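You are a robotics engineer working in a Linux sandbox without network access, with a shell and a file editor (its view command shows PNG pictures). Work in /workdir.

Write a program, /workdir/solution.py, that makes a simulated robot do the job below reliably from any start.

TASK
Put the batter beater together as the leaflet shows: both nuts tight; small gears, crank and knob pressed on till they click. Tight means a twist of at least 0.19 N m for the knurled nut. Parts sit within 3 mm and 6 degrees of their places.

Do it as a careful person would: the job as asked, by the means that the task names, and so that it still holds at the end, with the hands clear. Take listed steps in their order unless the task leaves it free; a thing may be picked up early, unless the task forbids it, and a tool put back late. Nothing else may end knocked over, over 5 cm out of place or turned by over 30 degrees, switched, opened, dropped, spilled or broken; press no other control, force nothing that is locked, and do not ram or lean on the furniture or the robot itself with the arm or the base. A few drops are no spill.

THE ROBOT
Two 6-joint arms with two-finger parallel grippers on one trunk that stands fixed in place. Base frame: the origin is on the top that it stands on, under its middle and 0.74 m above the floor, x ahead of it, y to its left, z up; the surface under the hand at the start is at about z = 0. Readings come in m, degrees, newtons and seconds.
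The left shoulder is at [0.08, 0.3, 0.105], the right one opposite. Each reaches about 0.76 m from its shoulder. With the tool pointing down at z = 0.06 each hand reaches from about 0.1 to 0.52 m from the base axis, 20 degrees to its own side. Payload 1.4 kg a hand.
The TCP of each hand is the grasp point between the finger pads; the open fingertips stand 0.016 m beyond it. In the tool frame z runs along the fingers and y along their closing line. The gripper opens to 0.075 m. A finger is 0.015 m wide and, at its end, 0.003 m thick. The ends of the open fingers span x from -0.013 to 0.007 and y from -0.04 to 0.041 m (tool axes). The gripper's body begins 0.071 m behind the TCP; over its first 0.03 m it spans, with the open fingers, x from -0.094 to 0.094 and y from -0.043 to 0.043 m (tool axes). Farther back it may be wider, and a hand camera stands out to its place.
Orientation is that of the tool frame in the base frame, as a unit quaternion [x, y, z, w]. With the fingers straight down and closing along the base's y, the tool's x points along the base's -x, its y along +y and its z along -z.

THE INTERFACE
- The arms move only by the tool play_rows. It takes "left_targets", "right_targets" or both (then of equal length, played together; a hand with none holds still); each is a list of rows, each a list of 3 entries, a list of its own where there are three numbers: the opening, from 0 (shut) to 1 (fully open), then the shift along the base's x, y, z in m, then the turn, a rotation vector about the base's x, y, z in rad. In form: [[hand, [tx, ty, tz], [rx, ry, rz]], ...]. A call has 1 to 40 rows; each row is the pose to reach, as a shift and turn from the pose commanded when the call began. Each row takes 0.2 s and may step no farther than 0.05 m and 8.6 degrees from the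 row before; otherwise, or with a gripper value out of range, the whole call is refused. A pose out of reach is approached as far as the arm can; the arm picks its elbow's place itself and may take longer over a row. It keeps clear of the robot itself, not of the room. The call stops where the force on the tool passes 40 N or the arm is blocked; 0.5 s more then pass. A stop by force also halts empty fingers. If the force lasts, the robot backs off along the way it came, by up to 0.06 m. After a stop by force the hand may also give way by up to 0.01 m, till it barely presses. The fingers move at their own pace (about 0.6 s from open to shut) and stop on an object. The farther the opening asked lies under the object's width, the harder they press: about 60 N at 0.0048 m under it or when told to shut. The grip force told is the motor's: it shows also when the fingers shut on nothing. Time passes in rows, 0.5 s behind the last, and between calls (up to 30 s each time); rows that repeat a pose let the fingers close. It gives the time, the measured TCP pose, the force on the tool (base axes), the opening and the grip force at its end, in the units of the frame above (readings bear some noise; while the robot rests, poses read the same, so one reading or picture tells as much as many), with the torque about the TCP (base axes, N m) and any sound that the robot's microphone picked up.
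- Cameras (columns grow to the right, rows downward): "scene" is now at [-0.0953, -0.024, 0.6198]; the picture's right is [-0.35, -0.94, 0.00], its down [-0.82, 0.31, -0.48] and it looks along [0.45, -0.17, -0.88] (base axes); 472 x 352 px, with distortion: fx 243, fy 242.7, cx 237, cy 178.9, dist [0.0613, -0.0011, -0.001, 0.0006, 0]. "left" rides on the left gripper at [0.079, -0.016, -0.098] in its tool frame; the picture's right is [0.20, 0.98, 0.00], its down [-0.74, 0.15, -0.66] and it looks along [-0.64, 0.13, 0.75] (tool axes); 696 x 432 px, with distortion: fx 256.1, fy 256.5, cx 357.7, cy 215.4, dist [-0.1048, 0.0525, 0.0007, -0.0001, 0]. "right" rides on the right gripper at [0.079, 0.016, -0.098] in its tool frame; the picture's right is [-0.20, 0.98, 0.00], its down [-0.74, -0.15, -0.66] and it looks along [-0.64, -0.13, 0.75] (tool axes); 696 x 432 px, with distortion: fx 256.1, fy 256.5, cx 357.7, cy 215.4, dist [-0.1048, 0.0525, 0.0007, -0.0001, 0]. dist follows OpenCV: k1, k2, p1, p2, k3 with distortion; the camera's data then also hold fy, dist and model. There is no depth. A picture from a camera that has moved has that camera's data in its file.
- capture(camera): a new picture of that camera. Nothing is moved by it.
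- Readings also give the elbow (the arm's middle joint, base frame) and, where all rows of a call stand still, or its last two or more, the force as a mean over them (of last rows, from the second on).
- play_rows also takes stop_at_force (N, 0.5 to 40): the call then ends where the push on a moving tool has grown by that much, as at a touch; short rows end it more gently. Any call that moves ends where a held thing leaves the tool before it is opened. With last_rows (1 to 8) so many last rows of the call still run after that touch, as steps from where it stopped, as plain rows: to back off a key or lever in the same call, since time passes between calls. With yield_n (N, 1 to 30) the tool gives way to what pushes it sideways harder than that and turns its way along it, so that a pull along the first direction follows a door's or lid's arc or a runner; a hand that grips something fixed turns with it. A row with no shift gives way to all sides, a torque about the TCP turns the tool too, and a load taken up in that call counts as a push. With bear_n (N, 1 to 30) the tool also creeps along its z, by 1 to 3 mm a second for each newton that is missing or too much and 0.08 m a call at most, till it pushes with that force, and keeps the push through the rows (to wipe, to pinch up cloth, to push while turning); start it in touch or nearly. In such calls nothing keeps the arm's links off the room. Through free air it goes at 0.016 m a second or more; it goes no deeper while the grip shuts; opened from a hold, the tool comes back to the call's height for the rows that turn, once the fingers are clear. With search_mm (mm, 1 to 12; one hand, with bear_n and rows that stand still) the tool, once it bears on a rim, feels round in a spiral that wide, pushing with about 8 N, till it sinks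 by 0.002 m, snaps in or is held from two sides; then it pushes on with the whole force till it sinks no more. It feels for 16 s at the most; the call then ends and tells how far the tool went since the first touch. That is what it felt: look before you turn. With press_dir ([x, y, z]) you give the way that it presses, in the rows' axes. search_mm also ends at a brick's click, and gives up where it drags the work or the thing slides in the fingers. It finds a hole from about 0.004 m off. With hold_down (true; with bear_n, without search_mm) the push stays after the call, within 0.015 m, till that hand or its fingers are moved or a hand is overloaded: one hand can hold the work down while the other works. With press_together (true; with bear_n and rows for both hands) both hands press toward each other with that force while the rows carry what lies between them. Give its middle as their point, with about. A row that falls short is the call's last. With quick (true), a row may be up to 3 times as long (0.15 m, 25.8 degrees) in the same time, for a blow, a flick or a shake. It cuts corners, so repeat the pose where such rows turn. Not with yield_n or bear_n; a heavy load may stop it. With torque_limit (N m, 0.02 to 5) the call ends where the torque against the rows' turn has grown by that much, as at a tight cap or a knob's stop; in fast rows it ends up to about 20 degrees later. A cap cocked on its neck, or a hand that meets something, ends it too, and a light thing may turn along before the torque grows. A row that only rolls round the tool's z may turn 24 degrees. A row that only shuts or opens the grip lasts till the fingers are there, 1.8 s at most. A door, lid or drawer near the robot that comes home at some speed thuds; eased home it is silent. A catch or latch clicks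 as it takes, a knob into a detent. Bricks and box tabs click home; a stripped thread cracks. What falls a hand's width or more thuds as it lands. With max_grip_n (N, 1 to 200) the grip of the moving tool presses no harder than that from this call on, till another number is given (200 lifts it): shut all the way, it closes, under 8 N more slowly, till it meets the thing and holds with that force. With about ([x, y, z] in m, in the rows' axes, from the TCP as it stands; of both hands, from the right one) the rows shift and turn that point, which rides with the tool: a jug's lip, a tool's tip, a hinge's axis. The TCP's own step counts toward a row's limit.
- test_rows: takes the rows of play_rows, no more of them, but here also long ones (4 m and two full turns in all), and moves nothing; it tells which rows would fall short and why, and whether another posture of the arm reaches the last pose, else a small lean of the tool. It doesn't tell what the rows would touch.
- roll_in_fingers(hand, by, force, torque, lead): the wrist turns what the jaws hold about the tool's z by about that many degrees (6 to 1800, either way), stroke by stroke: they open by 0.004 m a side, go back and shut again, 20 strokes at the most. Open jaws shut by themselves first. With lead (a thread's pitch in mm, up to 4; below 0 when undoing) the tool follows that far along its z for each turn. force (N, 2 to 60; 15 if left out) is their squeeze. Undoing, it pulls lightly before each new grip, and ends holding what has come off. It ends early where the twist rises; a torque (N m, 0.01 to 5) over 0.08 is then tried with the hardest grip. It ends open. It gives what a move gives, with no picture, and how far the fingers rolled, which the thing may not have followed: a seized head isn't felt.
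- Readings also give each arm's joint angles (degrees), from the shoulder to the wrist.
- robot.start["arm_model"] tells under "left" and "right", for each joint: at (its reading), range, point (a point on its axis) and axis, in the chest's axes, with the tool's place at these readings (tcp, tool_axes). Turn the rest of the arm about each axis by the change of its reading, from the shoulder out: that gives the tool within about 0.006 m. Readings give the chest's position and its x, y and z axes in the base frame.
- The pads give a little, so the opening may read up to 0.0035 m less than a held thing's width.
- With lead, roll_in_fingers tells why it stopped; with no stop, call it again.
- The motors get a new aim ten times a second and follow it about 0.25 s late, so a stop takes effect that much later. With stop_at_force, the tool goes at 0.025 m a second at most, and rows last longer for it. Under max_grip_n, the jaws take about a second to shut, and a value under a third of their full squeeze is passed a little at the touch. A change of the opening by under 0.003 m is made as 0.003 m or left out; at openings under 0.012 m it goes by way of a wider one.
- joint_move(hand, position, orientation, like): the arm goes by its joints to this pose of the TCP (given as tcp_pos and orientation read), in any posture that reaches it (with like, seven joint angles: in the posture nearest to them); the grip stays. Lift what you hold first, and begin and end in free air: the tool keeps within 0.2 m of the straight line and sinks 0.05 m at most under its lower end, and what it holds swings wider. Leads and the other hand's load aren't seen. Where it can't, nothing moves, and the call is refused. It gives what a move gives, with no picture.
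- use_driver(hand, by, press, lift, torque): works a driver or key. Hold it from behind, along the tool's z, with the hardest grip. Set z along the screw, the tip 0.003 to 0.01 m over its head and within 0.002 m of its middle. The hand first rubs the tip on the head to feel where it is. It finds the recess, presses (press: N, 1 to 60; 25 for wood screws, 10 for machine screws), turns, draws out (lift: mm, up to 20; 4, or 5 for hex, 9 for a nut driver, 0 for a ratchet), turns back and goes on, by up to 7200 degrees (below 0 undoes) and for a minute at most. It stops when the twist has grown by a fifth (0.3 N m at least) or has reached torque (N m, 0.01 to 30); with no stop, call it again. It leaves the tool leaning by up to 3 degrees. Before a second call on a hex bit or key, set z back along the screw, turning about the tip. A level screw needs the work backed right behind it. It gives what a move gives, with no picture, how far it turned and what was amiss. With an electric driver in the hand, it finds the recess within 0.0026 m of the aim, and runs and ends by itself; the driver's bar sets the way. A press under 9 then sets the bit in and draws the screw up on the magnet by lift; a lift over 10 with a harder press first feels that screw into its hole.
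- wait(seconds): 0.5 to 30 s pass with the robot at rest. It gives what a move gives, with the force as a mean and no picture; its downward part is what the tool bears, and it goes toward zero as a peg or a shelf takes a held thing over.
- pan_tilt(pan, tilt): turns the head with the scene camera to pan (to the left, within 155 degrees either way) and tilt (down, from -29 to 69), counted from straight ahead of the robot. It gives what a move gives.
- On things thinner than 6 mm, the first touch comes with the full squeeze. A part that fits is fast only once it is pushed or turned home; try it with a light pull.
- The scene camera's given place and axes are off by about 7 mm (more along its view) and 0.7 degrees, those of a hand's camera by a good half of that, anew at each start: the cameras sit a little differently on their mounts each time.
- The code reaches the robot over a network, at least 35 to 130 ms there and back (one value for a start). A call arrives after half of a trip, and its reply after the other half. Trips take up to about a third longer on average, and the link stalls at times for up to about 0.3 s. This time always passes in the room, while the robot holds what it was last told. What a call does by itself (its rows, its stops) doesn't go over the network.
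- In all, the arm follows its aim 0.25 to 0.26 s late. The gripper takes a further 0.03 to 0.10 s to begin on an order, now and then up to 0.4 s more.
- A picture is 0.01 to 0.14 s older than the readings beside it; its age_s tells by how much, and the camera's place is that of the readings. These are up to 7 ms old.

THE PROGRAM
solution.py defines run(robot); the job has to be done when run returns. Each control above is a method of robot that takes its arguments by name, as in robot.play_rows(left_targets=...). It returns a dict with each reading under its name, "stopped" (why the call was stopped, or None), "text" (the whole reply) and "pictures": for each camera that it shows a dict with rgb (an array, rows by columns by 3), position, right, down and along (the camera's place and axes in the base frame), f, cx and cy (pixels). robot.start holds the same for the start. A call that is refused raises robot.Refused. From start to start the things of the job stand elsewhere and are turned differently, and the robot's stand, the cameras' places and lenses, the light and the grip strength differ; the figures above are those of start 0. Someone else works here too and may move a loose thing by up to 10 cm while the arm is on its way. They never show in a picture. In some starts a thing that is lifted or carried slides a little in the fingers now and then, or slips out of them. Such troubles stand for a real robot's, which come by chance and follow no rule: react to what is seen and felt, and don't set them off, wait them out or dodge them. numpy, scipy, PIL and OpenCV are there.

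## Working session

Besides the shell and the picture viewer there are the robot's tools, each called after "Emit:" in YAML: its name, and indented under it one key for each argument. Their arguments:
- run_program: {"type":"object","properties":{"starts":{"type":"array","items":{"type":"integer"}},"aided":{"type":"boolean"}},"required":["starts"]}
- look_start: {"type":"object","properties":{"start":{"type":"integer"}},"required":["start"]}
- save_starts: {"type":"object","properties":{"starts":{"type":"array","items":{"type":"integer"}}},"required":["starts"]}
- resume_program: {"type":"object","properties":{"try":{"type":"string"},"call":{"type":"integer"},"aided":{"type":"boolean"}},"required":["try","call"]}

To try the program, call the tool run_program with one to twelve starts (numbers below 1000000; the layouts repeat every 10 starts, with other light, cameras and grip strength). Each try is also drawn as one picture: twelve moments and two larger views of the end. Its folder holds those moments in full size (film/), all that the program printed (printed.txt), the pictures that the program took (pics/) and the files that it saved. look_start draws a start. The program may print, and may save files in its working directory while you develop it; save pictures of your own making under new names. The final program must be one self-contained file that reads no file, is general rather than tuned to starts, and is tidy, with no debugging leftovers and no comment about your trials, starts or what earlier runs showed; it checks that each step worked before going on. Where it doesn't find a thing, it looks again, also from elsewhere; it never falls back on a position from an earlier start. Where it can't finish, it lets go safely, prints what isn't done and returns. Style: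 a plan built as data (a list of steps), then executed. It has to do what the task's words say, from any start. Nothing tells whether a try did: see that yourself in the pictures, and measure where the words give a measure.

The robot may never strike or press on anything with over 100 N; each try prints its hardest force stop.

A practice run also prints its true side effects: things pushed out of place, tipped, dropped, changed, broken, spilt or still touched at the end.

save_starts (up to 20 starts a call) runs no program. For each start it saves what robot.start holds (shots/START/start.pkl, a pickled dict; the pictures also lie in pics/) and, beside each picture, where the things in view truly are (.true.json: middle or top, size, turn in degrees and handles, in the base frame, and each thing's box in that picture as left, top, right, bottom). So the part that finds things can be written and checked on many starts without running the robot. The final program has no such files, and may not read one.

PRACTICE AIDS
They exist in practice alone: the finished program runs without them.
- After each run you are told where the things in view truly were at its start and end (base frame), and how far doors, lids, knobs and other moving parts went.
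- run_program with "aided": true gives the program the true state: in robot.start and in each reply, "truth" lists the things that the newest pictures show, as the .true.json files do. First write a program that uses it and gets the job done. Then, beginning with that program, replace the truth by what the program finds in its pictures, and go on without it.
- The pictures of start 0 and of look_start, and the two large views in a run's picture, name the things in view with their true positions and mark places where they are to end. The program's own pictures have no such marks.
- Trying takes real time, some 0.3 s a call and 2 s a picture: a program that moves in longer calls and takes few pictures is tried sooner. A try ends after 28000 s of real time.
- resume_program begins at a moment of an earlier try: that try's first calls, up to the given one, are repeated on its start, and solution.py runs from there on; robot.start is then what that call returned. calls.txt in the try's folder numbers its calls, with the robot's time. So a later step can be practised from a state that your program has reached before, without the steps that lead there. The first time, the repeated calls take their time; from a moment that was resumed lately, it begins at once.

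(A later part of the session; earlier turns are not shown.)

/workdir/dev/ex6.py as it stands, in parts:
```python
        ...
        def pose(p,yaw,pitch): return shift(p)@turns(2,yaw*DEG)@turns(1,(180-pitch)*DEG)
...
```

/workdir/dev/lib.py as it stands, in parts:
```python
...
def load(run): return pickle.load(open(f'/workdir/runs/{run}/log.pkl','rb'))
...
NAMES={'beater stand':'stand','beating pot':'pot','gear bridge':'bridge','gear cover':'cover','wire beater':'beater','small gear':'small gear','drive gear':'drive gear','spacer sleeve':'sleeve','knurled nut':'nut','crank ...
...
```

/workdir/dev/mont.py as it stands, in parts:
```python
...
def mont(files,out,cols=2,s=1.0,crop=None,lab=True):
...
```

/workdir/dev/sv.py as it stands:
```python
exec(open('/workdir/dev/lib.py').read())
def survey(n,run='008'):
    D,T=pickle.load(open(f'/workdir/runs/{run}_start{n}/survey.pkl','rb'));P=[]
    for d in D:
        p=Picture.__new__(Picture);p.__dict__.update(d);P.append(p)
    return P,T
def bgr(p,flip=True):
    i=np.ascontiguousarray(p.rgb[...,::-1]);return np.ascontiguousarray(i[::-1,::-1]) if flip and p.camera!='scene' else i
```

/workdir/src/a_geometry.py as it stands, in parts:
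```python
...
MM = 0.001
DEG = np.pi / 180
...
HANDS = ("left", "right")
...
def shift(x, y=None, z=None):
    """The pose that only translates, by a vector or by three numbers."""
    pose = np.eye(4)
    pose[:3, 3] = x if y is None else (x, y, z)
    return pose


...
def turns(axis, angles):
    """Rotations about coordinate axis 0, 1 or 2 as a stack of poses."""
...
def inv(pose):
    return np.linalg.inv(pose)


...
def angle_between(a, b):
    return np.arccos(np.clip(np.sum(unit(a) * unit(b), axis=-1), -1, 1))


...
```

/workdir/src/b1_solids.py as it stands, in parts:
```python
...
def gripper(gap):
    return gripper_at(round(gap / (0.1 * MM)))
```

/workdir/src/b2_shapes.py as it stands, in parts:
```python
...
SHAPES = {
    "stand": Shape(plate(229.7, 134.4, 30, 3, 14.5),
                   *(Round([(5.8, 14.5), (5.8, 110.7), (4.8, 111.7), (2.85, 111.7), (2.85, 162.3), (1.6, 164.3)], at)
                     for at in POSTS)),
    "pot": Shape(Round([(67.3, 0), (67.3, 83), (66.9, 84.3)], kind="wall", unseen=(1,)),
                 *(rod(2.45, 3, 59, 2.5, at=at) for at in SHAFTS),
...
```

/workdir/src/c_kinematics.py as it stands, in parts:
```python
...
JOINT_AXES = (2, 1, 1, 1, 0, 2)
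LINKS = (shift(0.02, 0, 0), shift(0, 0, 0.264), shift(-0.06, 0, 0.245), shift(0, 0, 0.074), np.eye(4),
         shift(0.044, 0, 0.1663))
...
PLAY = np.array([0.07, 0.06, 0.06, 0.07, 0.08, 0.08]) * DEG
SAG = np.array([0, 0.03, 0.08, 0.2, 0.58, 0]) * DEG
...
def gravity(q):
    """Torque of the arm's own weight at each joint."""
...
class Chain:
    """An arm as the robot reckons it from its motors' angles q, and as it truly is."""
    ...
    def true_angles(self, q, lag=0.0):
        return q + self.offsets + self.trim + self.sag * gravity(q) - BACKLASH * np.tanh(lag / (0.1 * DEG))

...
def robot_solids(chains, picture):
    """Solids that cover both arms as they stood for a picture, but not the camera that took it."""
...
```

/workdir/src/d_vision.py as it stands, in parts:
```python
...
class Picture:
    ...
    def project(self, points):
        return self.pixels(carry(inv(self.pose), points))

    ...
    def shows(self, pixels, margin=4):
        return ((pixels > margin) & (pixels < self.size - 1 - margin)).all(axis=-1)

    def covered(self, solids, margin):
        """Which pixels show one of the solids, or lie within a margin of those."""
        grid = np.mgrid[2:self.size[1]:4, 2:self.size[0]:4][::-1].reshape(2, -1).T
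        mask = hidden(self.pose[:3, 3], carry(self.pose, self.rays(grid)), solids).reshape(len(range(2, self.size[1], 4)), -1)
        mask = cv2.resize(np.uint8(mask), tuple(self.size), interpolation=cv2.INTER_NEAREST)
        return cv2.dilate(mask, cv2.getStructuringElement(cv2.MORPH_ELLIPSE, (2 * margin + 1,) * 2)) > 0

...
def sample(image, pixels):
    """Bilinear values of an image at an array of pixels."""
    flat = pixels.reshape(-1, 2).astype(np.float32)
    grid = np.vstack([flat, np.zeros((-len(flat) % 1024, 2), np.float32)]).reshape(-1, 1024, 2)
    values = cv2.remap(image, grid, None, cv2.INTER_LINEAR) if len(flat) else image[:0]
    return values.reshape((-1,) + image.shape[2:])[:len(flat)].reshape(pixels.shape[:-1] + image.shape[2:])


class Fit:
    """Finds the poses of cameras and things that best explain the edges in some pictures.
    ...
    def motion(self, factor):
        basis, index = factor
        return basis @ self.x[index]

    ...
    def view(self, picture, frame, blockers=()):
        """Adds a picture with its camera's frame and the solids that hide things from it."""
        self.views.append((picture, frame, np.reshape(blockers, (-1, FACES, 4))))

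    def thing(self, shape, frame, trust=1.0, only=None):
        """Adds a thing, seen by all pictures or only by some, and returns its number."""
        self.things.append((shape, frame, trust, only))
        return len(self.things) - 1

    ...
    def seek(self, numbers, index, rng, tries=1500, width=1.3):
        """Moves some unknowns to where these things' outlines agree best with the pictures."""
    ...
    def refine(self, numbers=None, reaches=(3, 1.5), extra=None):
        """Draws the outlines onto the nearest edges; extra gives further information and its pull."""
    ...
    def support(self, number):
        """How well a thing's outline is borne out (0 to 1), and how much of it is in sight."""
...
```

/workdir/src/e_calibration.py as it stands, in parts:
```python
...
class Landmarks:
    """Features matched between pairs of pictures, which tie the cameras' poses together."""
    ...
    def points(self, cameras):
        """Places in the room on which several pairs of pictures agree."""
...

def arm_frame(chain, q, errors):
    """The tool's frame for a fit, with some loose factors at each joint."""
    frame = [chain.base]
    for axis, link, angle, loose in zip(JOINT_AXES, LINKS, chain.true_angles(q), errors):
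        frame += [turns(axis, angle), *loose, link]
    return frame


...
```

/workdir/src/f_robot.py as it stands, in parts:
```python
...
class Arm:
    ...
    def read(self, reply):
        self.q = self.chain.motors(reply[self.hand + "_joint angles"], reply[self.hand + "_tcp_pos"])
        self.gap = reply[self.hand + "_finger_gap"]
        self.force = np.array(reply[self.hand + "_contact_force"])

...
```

```bash
cd /workdir && python3 - <<'EOF'
import re
s=open('src/e_calibration.py').read()
a=s.index('def arm_frame')
s=s[:a]+'''def arm_frame(chain, q, lag, errors):
    """The tool's frame for a fit, with some loose factors at each joint."""
    frame = [chain.base]
    for axis, link, angle, loose in zip(JOINT_AXES, LINKS, chain.true_angles(q, lag), errors):
        frame += [turns(axis, angle), *loose, link]
    return frame


def calibrate(chains, pictures):
    """Sets the arms' joint offsets and camera mounts, and the pictures' poses; returns landmarks in the room."""
    fit = Fit()
    feet = {hand: [chains[hand].base, fit.loose([0.5 * MM] * 3 + [0.1 * DEG] * 2 + [0])] for hand in HANDS}
    offsets = {hand: [fit.loose(2.5 * DEG, joint) for joint in range(6)] for hand in HANDS}
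    sags = {hand: [fit.loose(0.02 * DEG + 0.4 * SAG[joint], joint) for joint in range(6)] for hand in HANDS}
    mounts = {hand: fit.loose([3 * MM, 3 * MM, 5 * MM] + [0.35 * DEG] * 3) for hand in HANDS}
    for picture in pictures:
        if picture.camera not in HANDS:
            fit.view(picture, [picture.pose, fit.loose([10 * MM] * 3 + [1.2 * DEG] * 3)])
            continue
        hand, q = picture.camera, picture.joints[picture.camera]
        errors = [(offset, (sag[0] * torque, sag[1]), fit.loose(PLAY[joint], joint))
                  for joint, (offset, sag, torque) in enumerate(zip(offsets[hand], sags[hand], gravity(q)))]
        tool = feet[hand] + arm_frame(chains[hand], q, picture.lags[hand], errors)[1:]
        fit.view(picture, tool + [chains[hand].mount, mounts[hand]])
        fit.thing(gripper(picture.gaps[hand]), tool, 0.3, [picture])
    landmarks = Landmarks(pictures, [picture.covered(robot_solids(chains, picture), 14) for picture in pictures])
    for landmarks.blur in np.geomspace(40, 0.7, 14):
        fit.refine([], (1,), landmarks)
    for hand in HANDS:
        fingers = [number for number, thing in enumerate(fit.things) if thing[3][0].camera == hand]
        for reach in (9, 5, 3):
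            fit.refine(fingers, (reach,), landmarks)
    fit.refine(None, (3, 2, 1.5), landmarks)
    for hand, chain in chains.items():
        chain.base = fit.pose(feet[hand])
        chain.offsets = chain.offsets + [fit.motion(offset).sum() for offset in offsets[hand]]
        chain.sag = chain.sag + [fit.motion(sag).sum() for sag in sags[hand]]
        chain.mount = fit.pose([chain.mount, mounts[hand]])
    for picture, frame, _ in fit.views:
        picture.pose = fit.pose(frame)
    calibrate.fit, calibrate.landmarks = fit, landmarks
    return landmarks.points([picture.pose for picture in pictures])
'''
open('src/e_calibration.py','w').write(s)
EOF
cat > dev/cal8.py <<'EOF'
exec(open('/workdir/dev/sv.py').read())
for n in map(int,sys.argv[1:]):
    P,T=survey(n);ch={h:Chain(h) for h in HANDS};t=time.time()
    pts=calibrate(ch,P);L=calibrate.landmarks
    print(n,round(time.time()-t,1),len(pts),L.agreeing.astype(int).tolist())
    for h in HANDS: print('   ',h,(ch[h].offsets/DEG).round(2),(ch[h].sag/DEG).round(2),((inv(ch[h].read_mount)@ch[h].mount)[:3,3]*1e3).round(1))
    for p in P:p.slopes=p.grain=None
    pickle.dump((ch,P,pts,T),open(f'v/cal8_{n}.pkl','wb'))
EOF
(python3 dev/cal8.py 0 1 2 3 4 > v/o1.txt & python3 dev/cal8.py 5 6 7 8 9 > v/o2.txt; wait; cat v/o1.txt v/o2.txt)
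```

```text
0 6.0 1455 [137, 342, 326, 1, 704, 937, 19, 221, 65, 8, 866, 691, 731, 143, 24, 391, 462, 61, 650, 131, 26, 733, 905]
    left [ 0.24 -0.08  0.3   1.15  0.37 -2.53] [0.   0.05 0.07 0.2  0.47 0.  ] [-1.2  3.5 -2.2]
    right [ 0.89 -0.03  0.09  0.98  2.22 -2.16] [0.   0.04 0.08 0.19 0.72 0.  ] [ 5.8 -4.7 -2.1]
1 6.1 1299 [183, 441, 282, 1, 538, 818, 29, 345, 123, 14, 799, 413, 526, 140, 22, 420, 495, 100, 559, 153, 43, 770, 736]
    left [ 0.55  0.82 -1.43  1.33  1.77 -2.26] [ 0.    0.06  0.11  0.28  0.31 -0.  ] [-3.8 -2.9  5.4]
    right [ 0.02  0.19  0.12  0.53 -0.52 -5.15] [ 0.    0.03  0.08  0.24  0.65 -0.  ] [1.2 3.2 3.9]
2 5.7 1298 [170, 517, 385, 2, 543, 949, 12, 184, 42, 5, 813, 549, 646, 104, 14, 349, 395, 106, 574, 183, 29, 731, 806]
    left [-0.28 -0.09 -1.33 -0.52 -0.13 -1.72] [ 0.    0.06  0.08  0.23  0.55 -0.  ] [2.  4.  6.6]
    right [-1.06  0.04 -0.77 -0.24 -1.87  0.55] [ 0.    0.03  0.08  0.21  0.51 -0.  ] [ 4.2  3.1 -5.5]
3 5.9 1522 [418, 619, 328, 3, 465, 803, 40, 485, 93, 12, 1008, 378, 584, 213, 25, 403, 710, 102, 517, 148, 17, 944, 973]
    left [-1.08  0.04 -0.38 -0.38  1.42 -0.2 ] [0.   0.05 0.08 0.2  0.54 0.  ] [-1.3  0.4 -2.4]
    right [-1.71  0.47 -0.07  3.68 -0.24 -0.31] [ 0.    0.04  0.07  0.22  0.63 -0.  ] [-0.1  1.1  3.5]
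4 6.0 1267 [444, 510, 184, 0, 353, 523, 54, 582, 204, 18, 942, 234, 405, 396, 27, 584, 758, 84, 267, 138, 20, 875, 946]
    left [ 2.63 -0.04  0.36  3.23  1.12  0.08] [0.   0.07 0.08 0.26 0.41 0.  ] [-1.2 -2.8 -0.3]
    right [ 2.54  0.66 -1.32 -1.95  1.18  0.22] [0.   0.04 0.09 0.21 0.78 0.  ] [-0.1  0.7  0.4]
5 6.1 1608 [320, 678, 310, 0, 626, 938, 17, 254, 42, 6, 794, 717, 802, 235, 15, 432, 602, 84, 642, 103, 14, 751, 732]
    left [-1.04  0.64 -1.36 -1.45 -2.31 -1.71] [ 0.    0.05  0.11  0.22  0.37 -0.  ] [-0.4 -2.   4. ]
    right [-0.17  0.44 -0.38 -1.3   0.95 -0.5 ] [ 0.    0.03  0.08  0.23  0.6  -0.  ] [-0.8 -4.4  0.6]
6 6.0 1088 [83, 353, 309, 1, 515, 801, 18, 177, 69, 5, 643, 485, 536, 63, 11, 327, 320, 101, 528, 186, 18, 517, 638]
    left [-0.32  0.52 -0.62  0.2   0.93 -0.64] [0.   0.05 0.08 0.22 0.65 0.  ] [-0.4 -1.1 10.4]
    right [-1.03  0.57  0.05  1.05 -0.86 -0.16] [0.   0.04 0.08 0.22 0.63 0.  ] [-5.5  2.  -3.9]
7 6.4 1038 [609, 217, 14, 0, 426, 446, 55, 536, 90, 17, 713, 222, 388, 282, 15, 472, 749, 69, 271, 127, 17, 709, 842]
    left [-2.85  0.18 -0.11 -4.44 -0.74 -1.29] [ 0.   -0.02  0.07  0.17  0.79 -0.  ] [ 6.7 -2.  -4.2]
    right [-2.16  0.58 -0.25  2.18  1.24 -1.85] [ 0.    0.04  0.07  0.2   0.47 -0.  ] [-0.3  1.8 -8.4]
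8 6.2 1049 [549, 183, 16, 0, 528, 369, 62, 539, 87, 2, 728, 151, 354, 206, 16, 499, 777, 115, 253, 235, 19, 801, 933]
    left [-1.73 -0.17  0.51 -4.38  1.    0.07] [ 0.   -0.01  0.05  0.13  0.85 -0.  ] [-4.8  2.4  1.2]
    right [-1.15  0.97 -0.63  2.12  1.96 -5.96] [0.   0.02 0.08 0.21 0.55 0.  ] [ 2.  -1.6 -0.2]
9 6.3 1401 [562, 683, 212, 3, 389, 563, 87, 656, 188, 16, 981, 227, 472, 428, 49, 551, 810, 92, 318, 147, 9, 812, 989]
    left [ 2.21 -0.21 -0.27  0.88  1.79 -1.78] [0.   0.05 0.07 0.22 0.59 0.  ] [ 2.5  3.4 -0. ]
    right [ 1.18  0.44 -1.47 -2.1  -0.23  0.13] [0.   0.01 0.09 0.2  0.71 0.  ] [ 6.3 -2.1 -2.7]
```

```bash
cd /workdir && cat >> dev/sv.py <<'EOF'
def cal(n): return pickle.load(open(f'/workdir/v/cal8_{n}.pkl','rb'))
EOF
python3 - <<'EOF'
exec(open('/workdir/dev/sv.py').read())
ims=[]
for n in (0,7):
    ch,P,pts,T=cal(n)
    xs=np.arange(.72,.0,-.0015);ys=np.arange(.7,-.8,-.0015)
    G=np.dstack([*np.meshgrid(xs,ys,indexing='ij'),np.zeros((len(xs),len(ys)))+.004])
    S=[]
    for p in P:
        m=p.covered(robot_solids(ch,p),8);px=p.project(G);c=sample(p.rgb.astype(np.float32),px)
        ok=p.shows(px)&(sample(np.float32(m),px)<.01)&(angle_between(p.pose[:3,3]-G,Z)<65*DEG)
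        tab=np.median(c[ok&(G[...,0]<.55)&(G[...,0]>.1)&(abs(G[...,1])<.5)],axis=0) if ok.sum()>500 else np.ones(3)*100
        c=c*(np.array([120,140,150])/tab);c[~ok]=np.nan;S.append(c)
    import warnings;warnings.simplefilter('ignore')
    M=np.nan_to_num(np.nanmedian(S,axis=0)).clip(0,255).astype(np.uint8)[...,::-1].copy()
    for q in pts:
        if -.03<q[2]<.3:cv2.circle(M,(int((.7-q[1])/.0015),int((.72-q[0])/.0015)),1,(0,255,0) if q[2]<.015 else (255,0,255),-1)
    ims.append(M)
mont(ims,'v/a.png',1,1.5)
EOF
```

```text
(no output)
```

View /workdir/v/a.png

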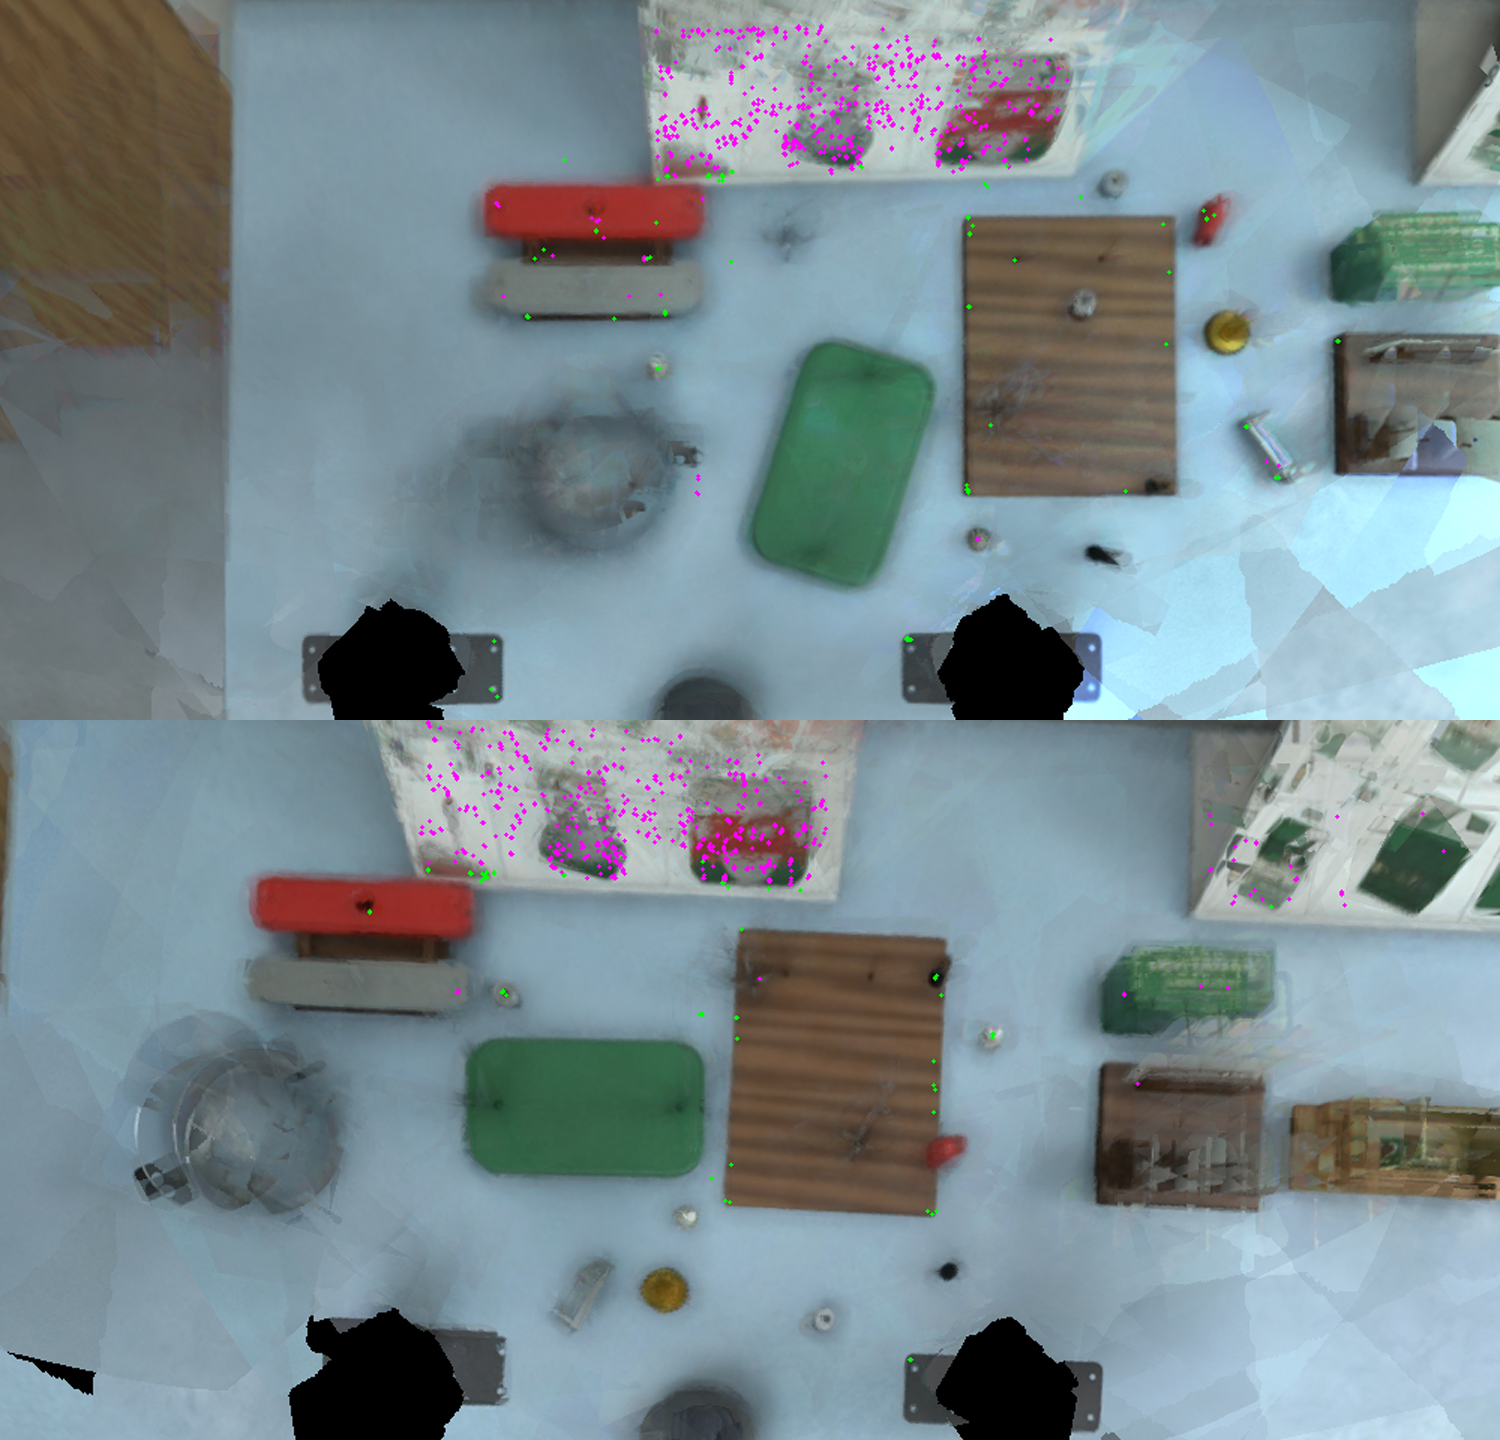

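```bash
cd /workdir && cat > dev/gauge.py <<'EOF'
exec(open('/workdir/dev/sv.py').read())
rng=np.random.default_rng(0)
for n in map(int,sys.argv[1:]):
    ch,P,pts,T=cal(n)
    TR=[t for t in T if t['name'] in NAMES and not t['tilt']]
    f=Fit();L=f.loose([8*MM]*3+[1*DEG]*3)
    for p in P:
        if p.camera!='scene':f.view(p,[p.pose],robot_solids(ch,p))
    for t in TR:
        S=SHAPES[NAMES[t['name']]];f.thing(S,[shift(.35,0,0),L,shift(-.35,0,0),shift(t['centre'])@turns(2,t['yaw']*DEG)@shift(0,0,-S.height/2)])
    f.seek(range(len(TR)),L[1],rng,12000);f.refine(None,(5,3,2,1.5));G=f.pose(f.things[0][1][:3])
    print(n,(f.motion(L)*np.r_[[1e3]*3,[1/DEG]*3]).round(2),[(NAMES[t['name']][:3],round(f.support(k)[0],2)) for k,t in enumerate(TR)])
    pickle.dump(G,open(f'v/gauge{n}.pkl','wb'))
EOF
(python3 dev/gauge.py 0 1 2 3 4 > v/o1.txt & python3 dev/gauge.py 5 6 7 8 9 > v/o2.txt; wait; cat v/o1.txt v/o2.txt | sed 's/np.float64//g')
```

```text
0 [-8.27 -1.75 -2.71 -0.22  0.76  0.05] [('sta', (0.57)), ('pot', (0.46)), ('bri', (0.61)), ('dri', (0.34)), ('cov', (0.65)), ('bea', (0.41)), ('sle', (0.54)), ('bea', (0.42)), ('sle', (0.49)), ('sma', (0.67)), ('nut', (0.66)), ('sma', (0.52)), ('nut', (0.61))]
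1 [-5.38 -2.62 -1.79  0.08  1.11  0.12] [('sta', (0.5)), ('pot', (0.39)), ('bri', (0.56)), ('dri', (0.37)), ('cov', (0.63)), ('bea', (0.44)), ('sle', (0.59)), ('bea', (0.53)), ('sle', (0.58)), ('sma', (0.45)), ('nut', (0.54)), ('sma', (0.34)), ('nut', (0.4))]
2 [ 3.72 -1.26  1.78  0.09  0.66 -0.39] [('sta', (0.55)), ('pot', (0.41)), ('bri', (0.6)), ('dri', (0.39)), ('cov', (0.65)), ('bea', (0.44)), ('sle', (0.51)), ('bea', (0.48)), ('sle', (0.52)), ('sma', (0.67)), ('nut', (0.6)), ('sma', (0.43)), ('nut', (0.54))]
3 [-8.17 -7.79 -1.06 -0.08  1.15 -1.63] [('sta', (0.55)), ('pot', (0.39)), ('bri', (0.54)), ('dri', (0.34)), ('cov', (0.6)), ('bea', (0.41)), ('sle', (0.59)), ('bea', (0.38)), ('sle', (0.48)), ('sma', (0.59)), ('nut', (0.69)), ('sma', (0.63)), ('nut', (0.67))]
4 [-4.07  9.67 -2.38  0.04  1.02  2.48] [('sta', (0.54)), ('pot', (0.43)), ('bri', (0.5)), ('cov', (0.56)), ('bea', (0.44)), ('sle', (0.53)), ('bea', (0.41)), ('sle', (0.49)), ('sma', (0.5)), ('nut', (0.59)), ('sma', (0.54)), ('nut', (0.52))]
5 [ 4.84 -2.68 -4.87 -0.06  0.9  -0.41] [('sta', (0.59)), ('pot', (0.39)), ('bri', (0.58)), ('dri', (0.39)), ('cov', (0.64)), ('bea', (0.35)), ('sle', (0.45)), ('sle', (0.52)), ('sma', (0.59)), ('nut', (0.48)), ('sma', (0.51)), ('nut', (0.41))]
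6 [-5.38 -3.49 -3.43  0.03  1.4  -0.69] [('sta', (0.55)), ('pot', (0.39)), ('dri', (0.38)), ('cov', (0.66)), ('bea', (0.39)), ('sle', (0.56)), ('sma', (0.74)), ('nut', (0.62)), ('nut', (0.56)), ('sma', (0.47))]
7 [  2.45 -16.15  -3.76  -0.34   1.16  -2.81] [('sta', (0.48)), ('pot', (0.32)), ('bri', (0.48)), ('dri', (0.33)), ('cov', (0.58)), ('bea', (0.36)), ('sle', (0.4)), ('bea', (0.33)), ('sle', (0.37)), ('sma', (0.47)), ('nut', (0.46)), ('sma', (0.41)), ('nut', (0.31))]
8 [  1.43 -11.91  -2.66   0.04   0.95  -2.35] [('sta', (0.44)), ('pot', (0.28)), ('bri', (0.42)), ('dri', (0.36)), ('cov', (0.55)), ('bea', (0.36)), ('sle', (0.44)), ('bea', (0.42)), ('sle', (0.4)), ('sma', (0.42)), ('nut', (0.6)), ('sma', (0.35)), ('nut', (0.44))]
9 [ 3.97  5.36  0.35 -0.14  0.55  1.6 ] [('sta', (0.5)), ('pot', (0.4)), ('bri', (0.56)), ('dri', (0.33)), ('cov', (0.59)), ('bea', (0.39)), ('sle', (0.58)), ('bea', (0.44)), ('sle', (0.5)), ('sma', (0.55)), ('nut', (0.5)), ('sma', (0.63)), ('nut', (0.58))]
```

```bash
cd /workdir && cat > dev/col.py <<'EOF'
exec(open('/workdir/dev/sv.py').read())
import warnings;warnings.simplefilter('ignore')
out={}
for n in range(10):
    ch,P,pts,T=cal(n);G=pickle.load(open(f'v/gauge{n}.pkl','rb'))
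    g=np.array([(x,y,0) for x in np.arange(.08,.6,.01) for y in np.arange(-.65,.5,.01)])
    items=[]
    for t in T:
        k=NAMES.get(t['name'],t['name'])
        if k in SHAPES or 'board' in k:
            c=np.array(t['centre'])
            if k=='stand':c[2]=.014
            if 'board' in k:c[2]=.008
            if k=='drive gear':c[2]-=.015
            r={'stand':.05,'beater parts board':.08,'pot':.04,'cover':.02,'bridge':.017,'sleeve':.004,'beater':.002,'crank':.004}.get(k,.006)
            items.append((k,c+np.array([(0,0,0)]+[(r*np.cos(a),r*np.sin(a),0) for a in np.arange(8)*np.pi/4])))
    V=[[] for _ in items];tabs=[]
    for p in P:
        p.pose=inv(G)@p.pose;m=np.float32(p.covered(robot_solids(ch,p)@G,8))
        L=np.log(cv2.GaussianBlur(p.rgb.astype(np.float32),(0,0),.7)+4);F=np.dstack([L.mean(2),L[...,0]-L[...,1],L[...,2]-L[...,1]])
        px=p.project(g);ok=p.shows(px)&(sample(m,px)<.01)
        if ok.sum()<150:continue
        c=sample(F,px[ok]);tab=np.median(c,0)
        for it in range(5):
            w=np.exp(-.5*(((c-tab)/[.4,.03,.03])**2).sum(1));tab=w@c/w.sum()
        tabs.append([*tab,w.mean()])
        for v,(k,q) in zip(V,items):
            px=p.project(q);ok=p.shows(px)&(sample(m,px)<.01)&(angle_between(p.pose[:3,3]-q,Z)<60*DEG);c=sample(F,px)-tab;c[~ok]=np.nan;v.append(c)
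    print(n,np.min(tabs,0),np.median(tabs,0),np.max(tabs,0))
    for v,(k,q) in zip(V,items):out.setdefault(k,[]).append(np.nanmean(np.nanmedian(v,0),0))
for k,v in out.items():print(k,np.nanmedian(v,0),np.nanstd(v,0),np.nanmin(v,0),np.nanmax(v,0))
EOF
python3 dev/col.py
```

```text
0 [ 4.892 -0.135  0.025  0.427] [ 5.027 -0.107  0.058  0.519] [ 5.197 -0.097  0.079  0.682]
1 [ 4.981 -0.114 -0.005  0.433] [ 5.087 -0.09   0.013  0.511] [ 5.201 -0.084  0.022  0.658]
2 [ 4.844 -0.106  0.026  0.421] [ 4.973 -0.094  0.049  0.534] [ 5.161 -0.055  0.055  0.739]
3 [ 4.872 -0.167 -0.001  0.434] [ 5.061 -0.155  0.046  0.506] [ 5.215 -0.132  0.061  0.58 ]
4 [ 4.813 -0.16  -0.003  0.374] [ 4.964 -0.121  0.036  0.473] [ 5.113 -0.056  0.042  0.599]
5 [ 4.768 -0.173  0.039  0.447] [ 4.9   -0.161  0.045  0.501] [ 5.045 -0.149  0.078  0.692]
6 [ 4.784 -0.128 -0.007  0.452] [ 4.898 -0.104 -0.001  0.527] [ 4.97  -0.092  0.017  0.725]
7 [ 4.836 -0.13  -0.012  0.369] [ 4.981 -0.113  0.016  0.444] [ 5.143 -0.091  0.022  0.551]
8 [ 4.768 -0.116  0.002  0.354] [ 4.995 -0.108  0.01   0.473] [ 5.155 -0.097  0.017  0.62 ]
9 [ 4.77  -0.065 -0.018  0.351] [ 4.921 -0.05  -0.006  0.463] [ 5.087 -0.038  0.005  0.607]
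stand [-0.642 -0.414 -0.388] [0.077 0.016 0.014] [-0.806 -0.438 -0.412] [-0.595 -0.386 -0.365]
pot [-0.442  0.096 -0.063] [0.07  0.003 0.005] [-0.57   0.091 -0.073] [-0.375  0.1   -0.056]
bridge [-0.367  0.124 -0.108] [0.072 0.005 0.007] [-0.469  0.117 -0.117] [-0.22   0.133 -0.094]
drive gear [-0.941  0.426 -1.256] [0.089 0.029 0.111] [-1.162  0.393 -1.504] [-0.887  0.491 -1.119]
cover [-0.926  1.278 -0.187] [0.033 0.04  0.011] [-0.973  1.171 -0.206] [-0.876  1.316 -0.163]
beater [-0.38   0.038 -0.032] [0.165 0.069 0.037] [-0.688 -0.023 -0.138] [ 0.087  0.237 -0.009]
sleeve [-1.568  0.048 -0.037] [0.18  0.086 0.052] [-1.901 -0.009 -0.206] [-1.224  0.284 -0.006]
crank [-0.26   0.047 -0.037] [0.223 0.099 0.067] [-0.686  0.01  -0.19 ] [ 0.019  0.26  -0.018]
knob [-0.755  1.06  -0.129] [0.11  0.086 0.025] [-0.895  0.923 -0.156] [-0.545  1.188 -0.092]
small gear [-0.001  0.12  -0.125] [0.125 0.013 0.008] [-0.479  0.108 -0.144] [ 0.122  0.148 -0.116]
nut [-0.246  0.099 -0.073] [0.162 0.018 0.018] [-0.372  0.086 -0.098] [ 0.317  0.141 -0.038]
beater parts board [-0.638  0.387 -0.286] [0.047 0.017 0.023] [-0.696  0.362 -0.322] [-0.546  0.415 -0.262]
```

```bash
cd /workdir && cat > dev/busy.py <<'EOF'
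exec(open('/workdir/dev/sv.py').read())
import warnings;warnings.simplefilter('ignore')
ims=[]
for n in map(int,sys.argv[1:]):
    ch,P,pts,T=cal(n);G=pickle.load(open(f'v/gauge{n}.pkl','rb'))
    xs=np.arange(.68,.04,-.002);ys=np.arange(.62,-.72,-.002)
    F=[]
    for p in P:
        p.pose=inv(G)@p.pose;m=p.covered(robot_solids(ch,p)@G,8)
        L=np.log(cv2.GaussianBlur(p.rgb.astype(np.float32),(0,0),.8)+12)
        e=np.sqrt(sum((cv2.Scharr(L,-1,d,1-d)/32)**2 for d in(0,1)).sum(2))
        e=cv2.GaussianBlur(np.clip((e-.02)/.06,0,1),(0,0),1.5);e[m]=np.nan;F.append(e)
    for z in(.012,.08):
        g=np.dstack([*np.meshgrid(xs,ys,indexing='ij'),np.zeros((len(xs),len(ys)))+z]);S=[]
        for p,f in zip(P,F):
            px=p.project(g);c=sample(f,px);c[~(p.shows(px)&(angle_between(p.pose[:3,3]-g,Z)<70*DEG))]=np.nan;S.append(c)
        S=np.sort(S,0);cnt=np.isfinite(S).sum(0);M=np.take_along_axis(S,(cnt*.3).astype(int)[None],0)[0]*(cnt>2)
        ims.append(cv2.cvtColor((np.nan_to_num(M)*255).astype(np.uint8),cv2.COLOR_GRAY2BGR))
mont(ims,'v/a.png',2,1.3)
EOF
python3 dev/busy.py 5 7 3
```

```text
(no output)
```

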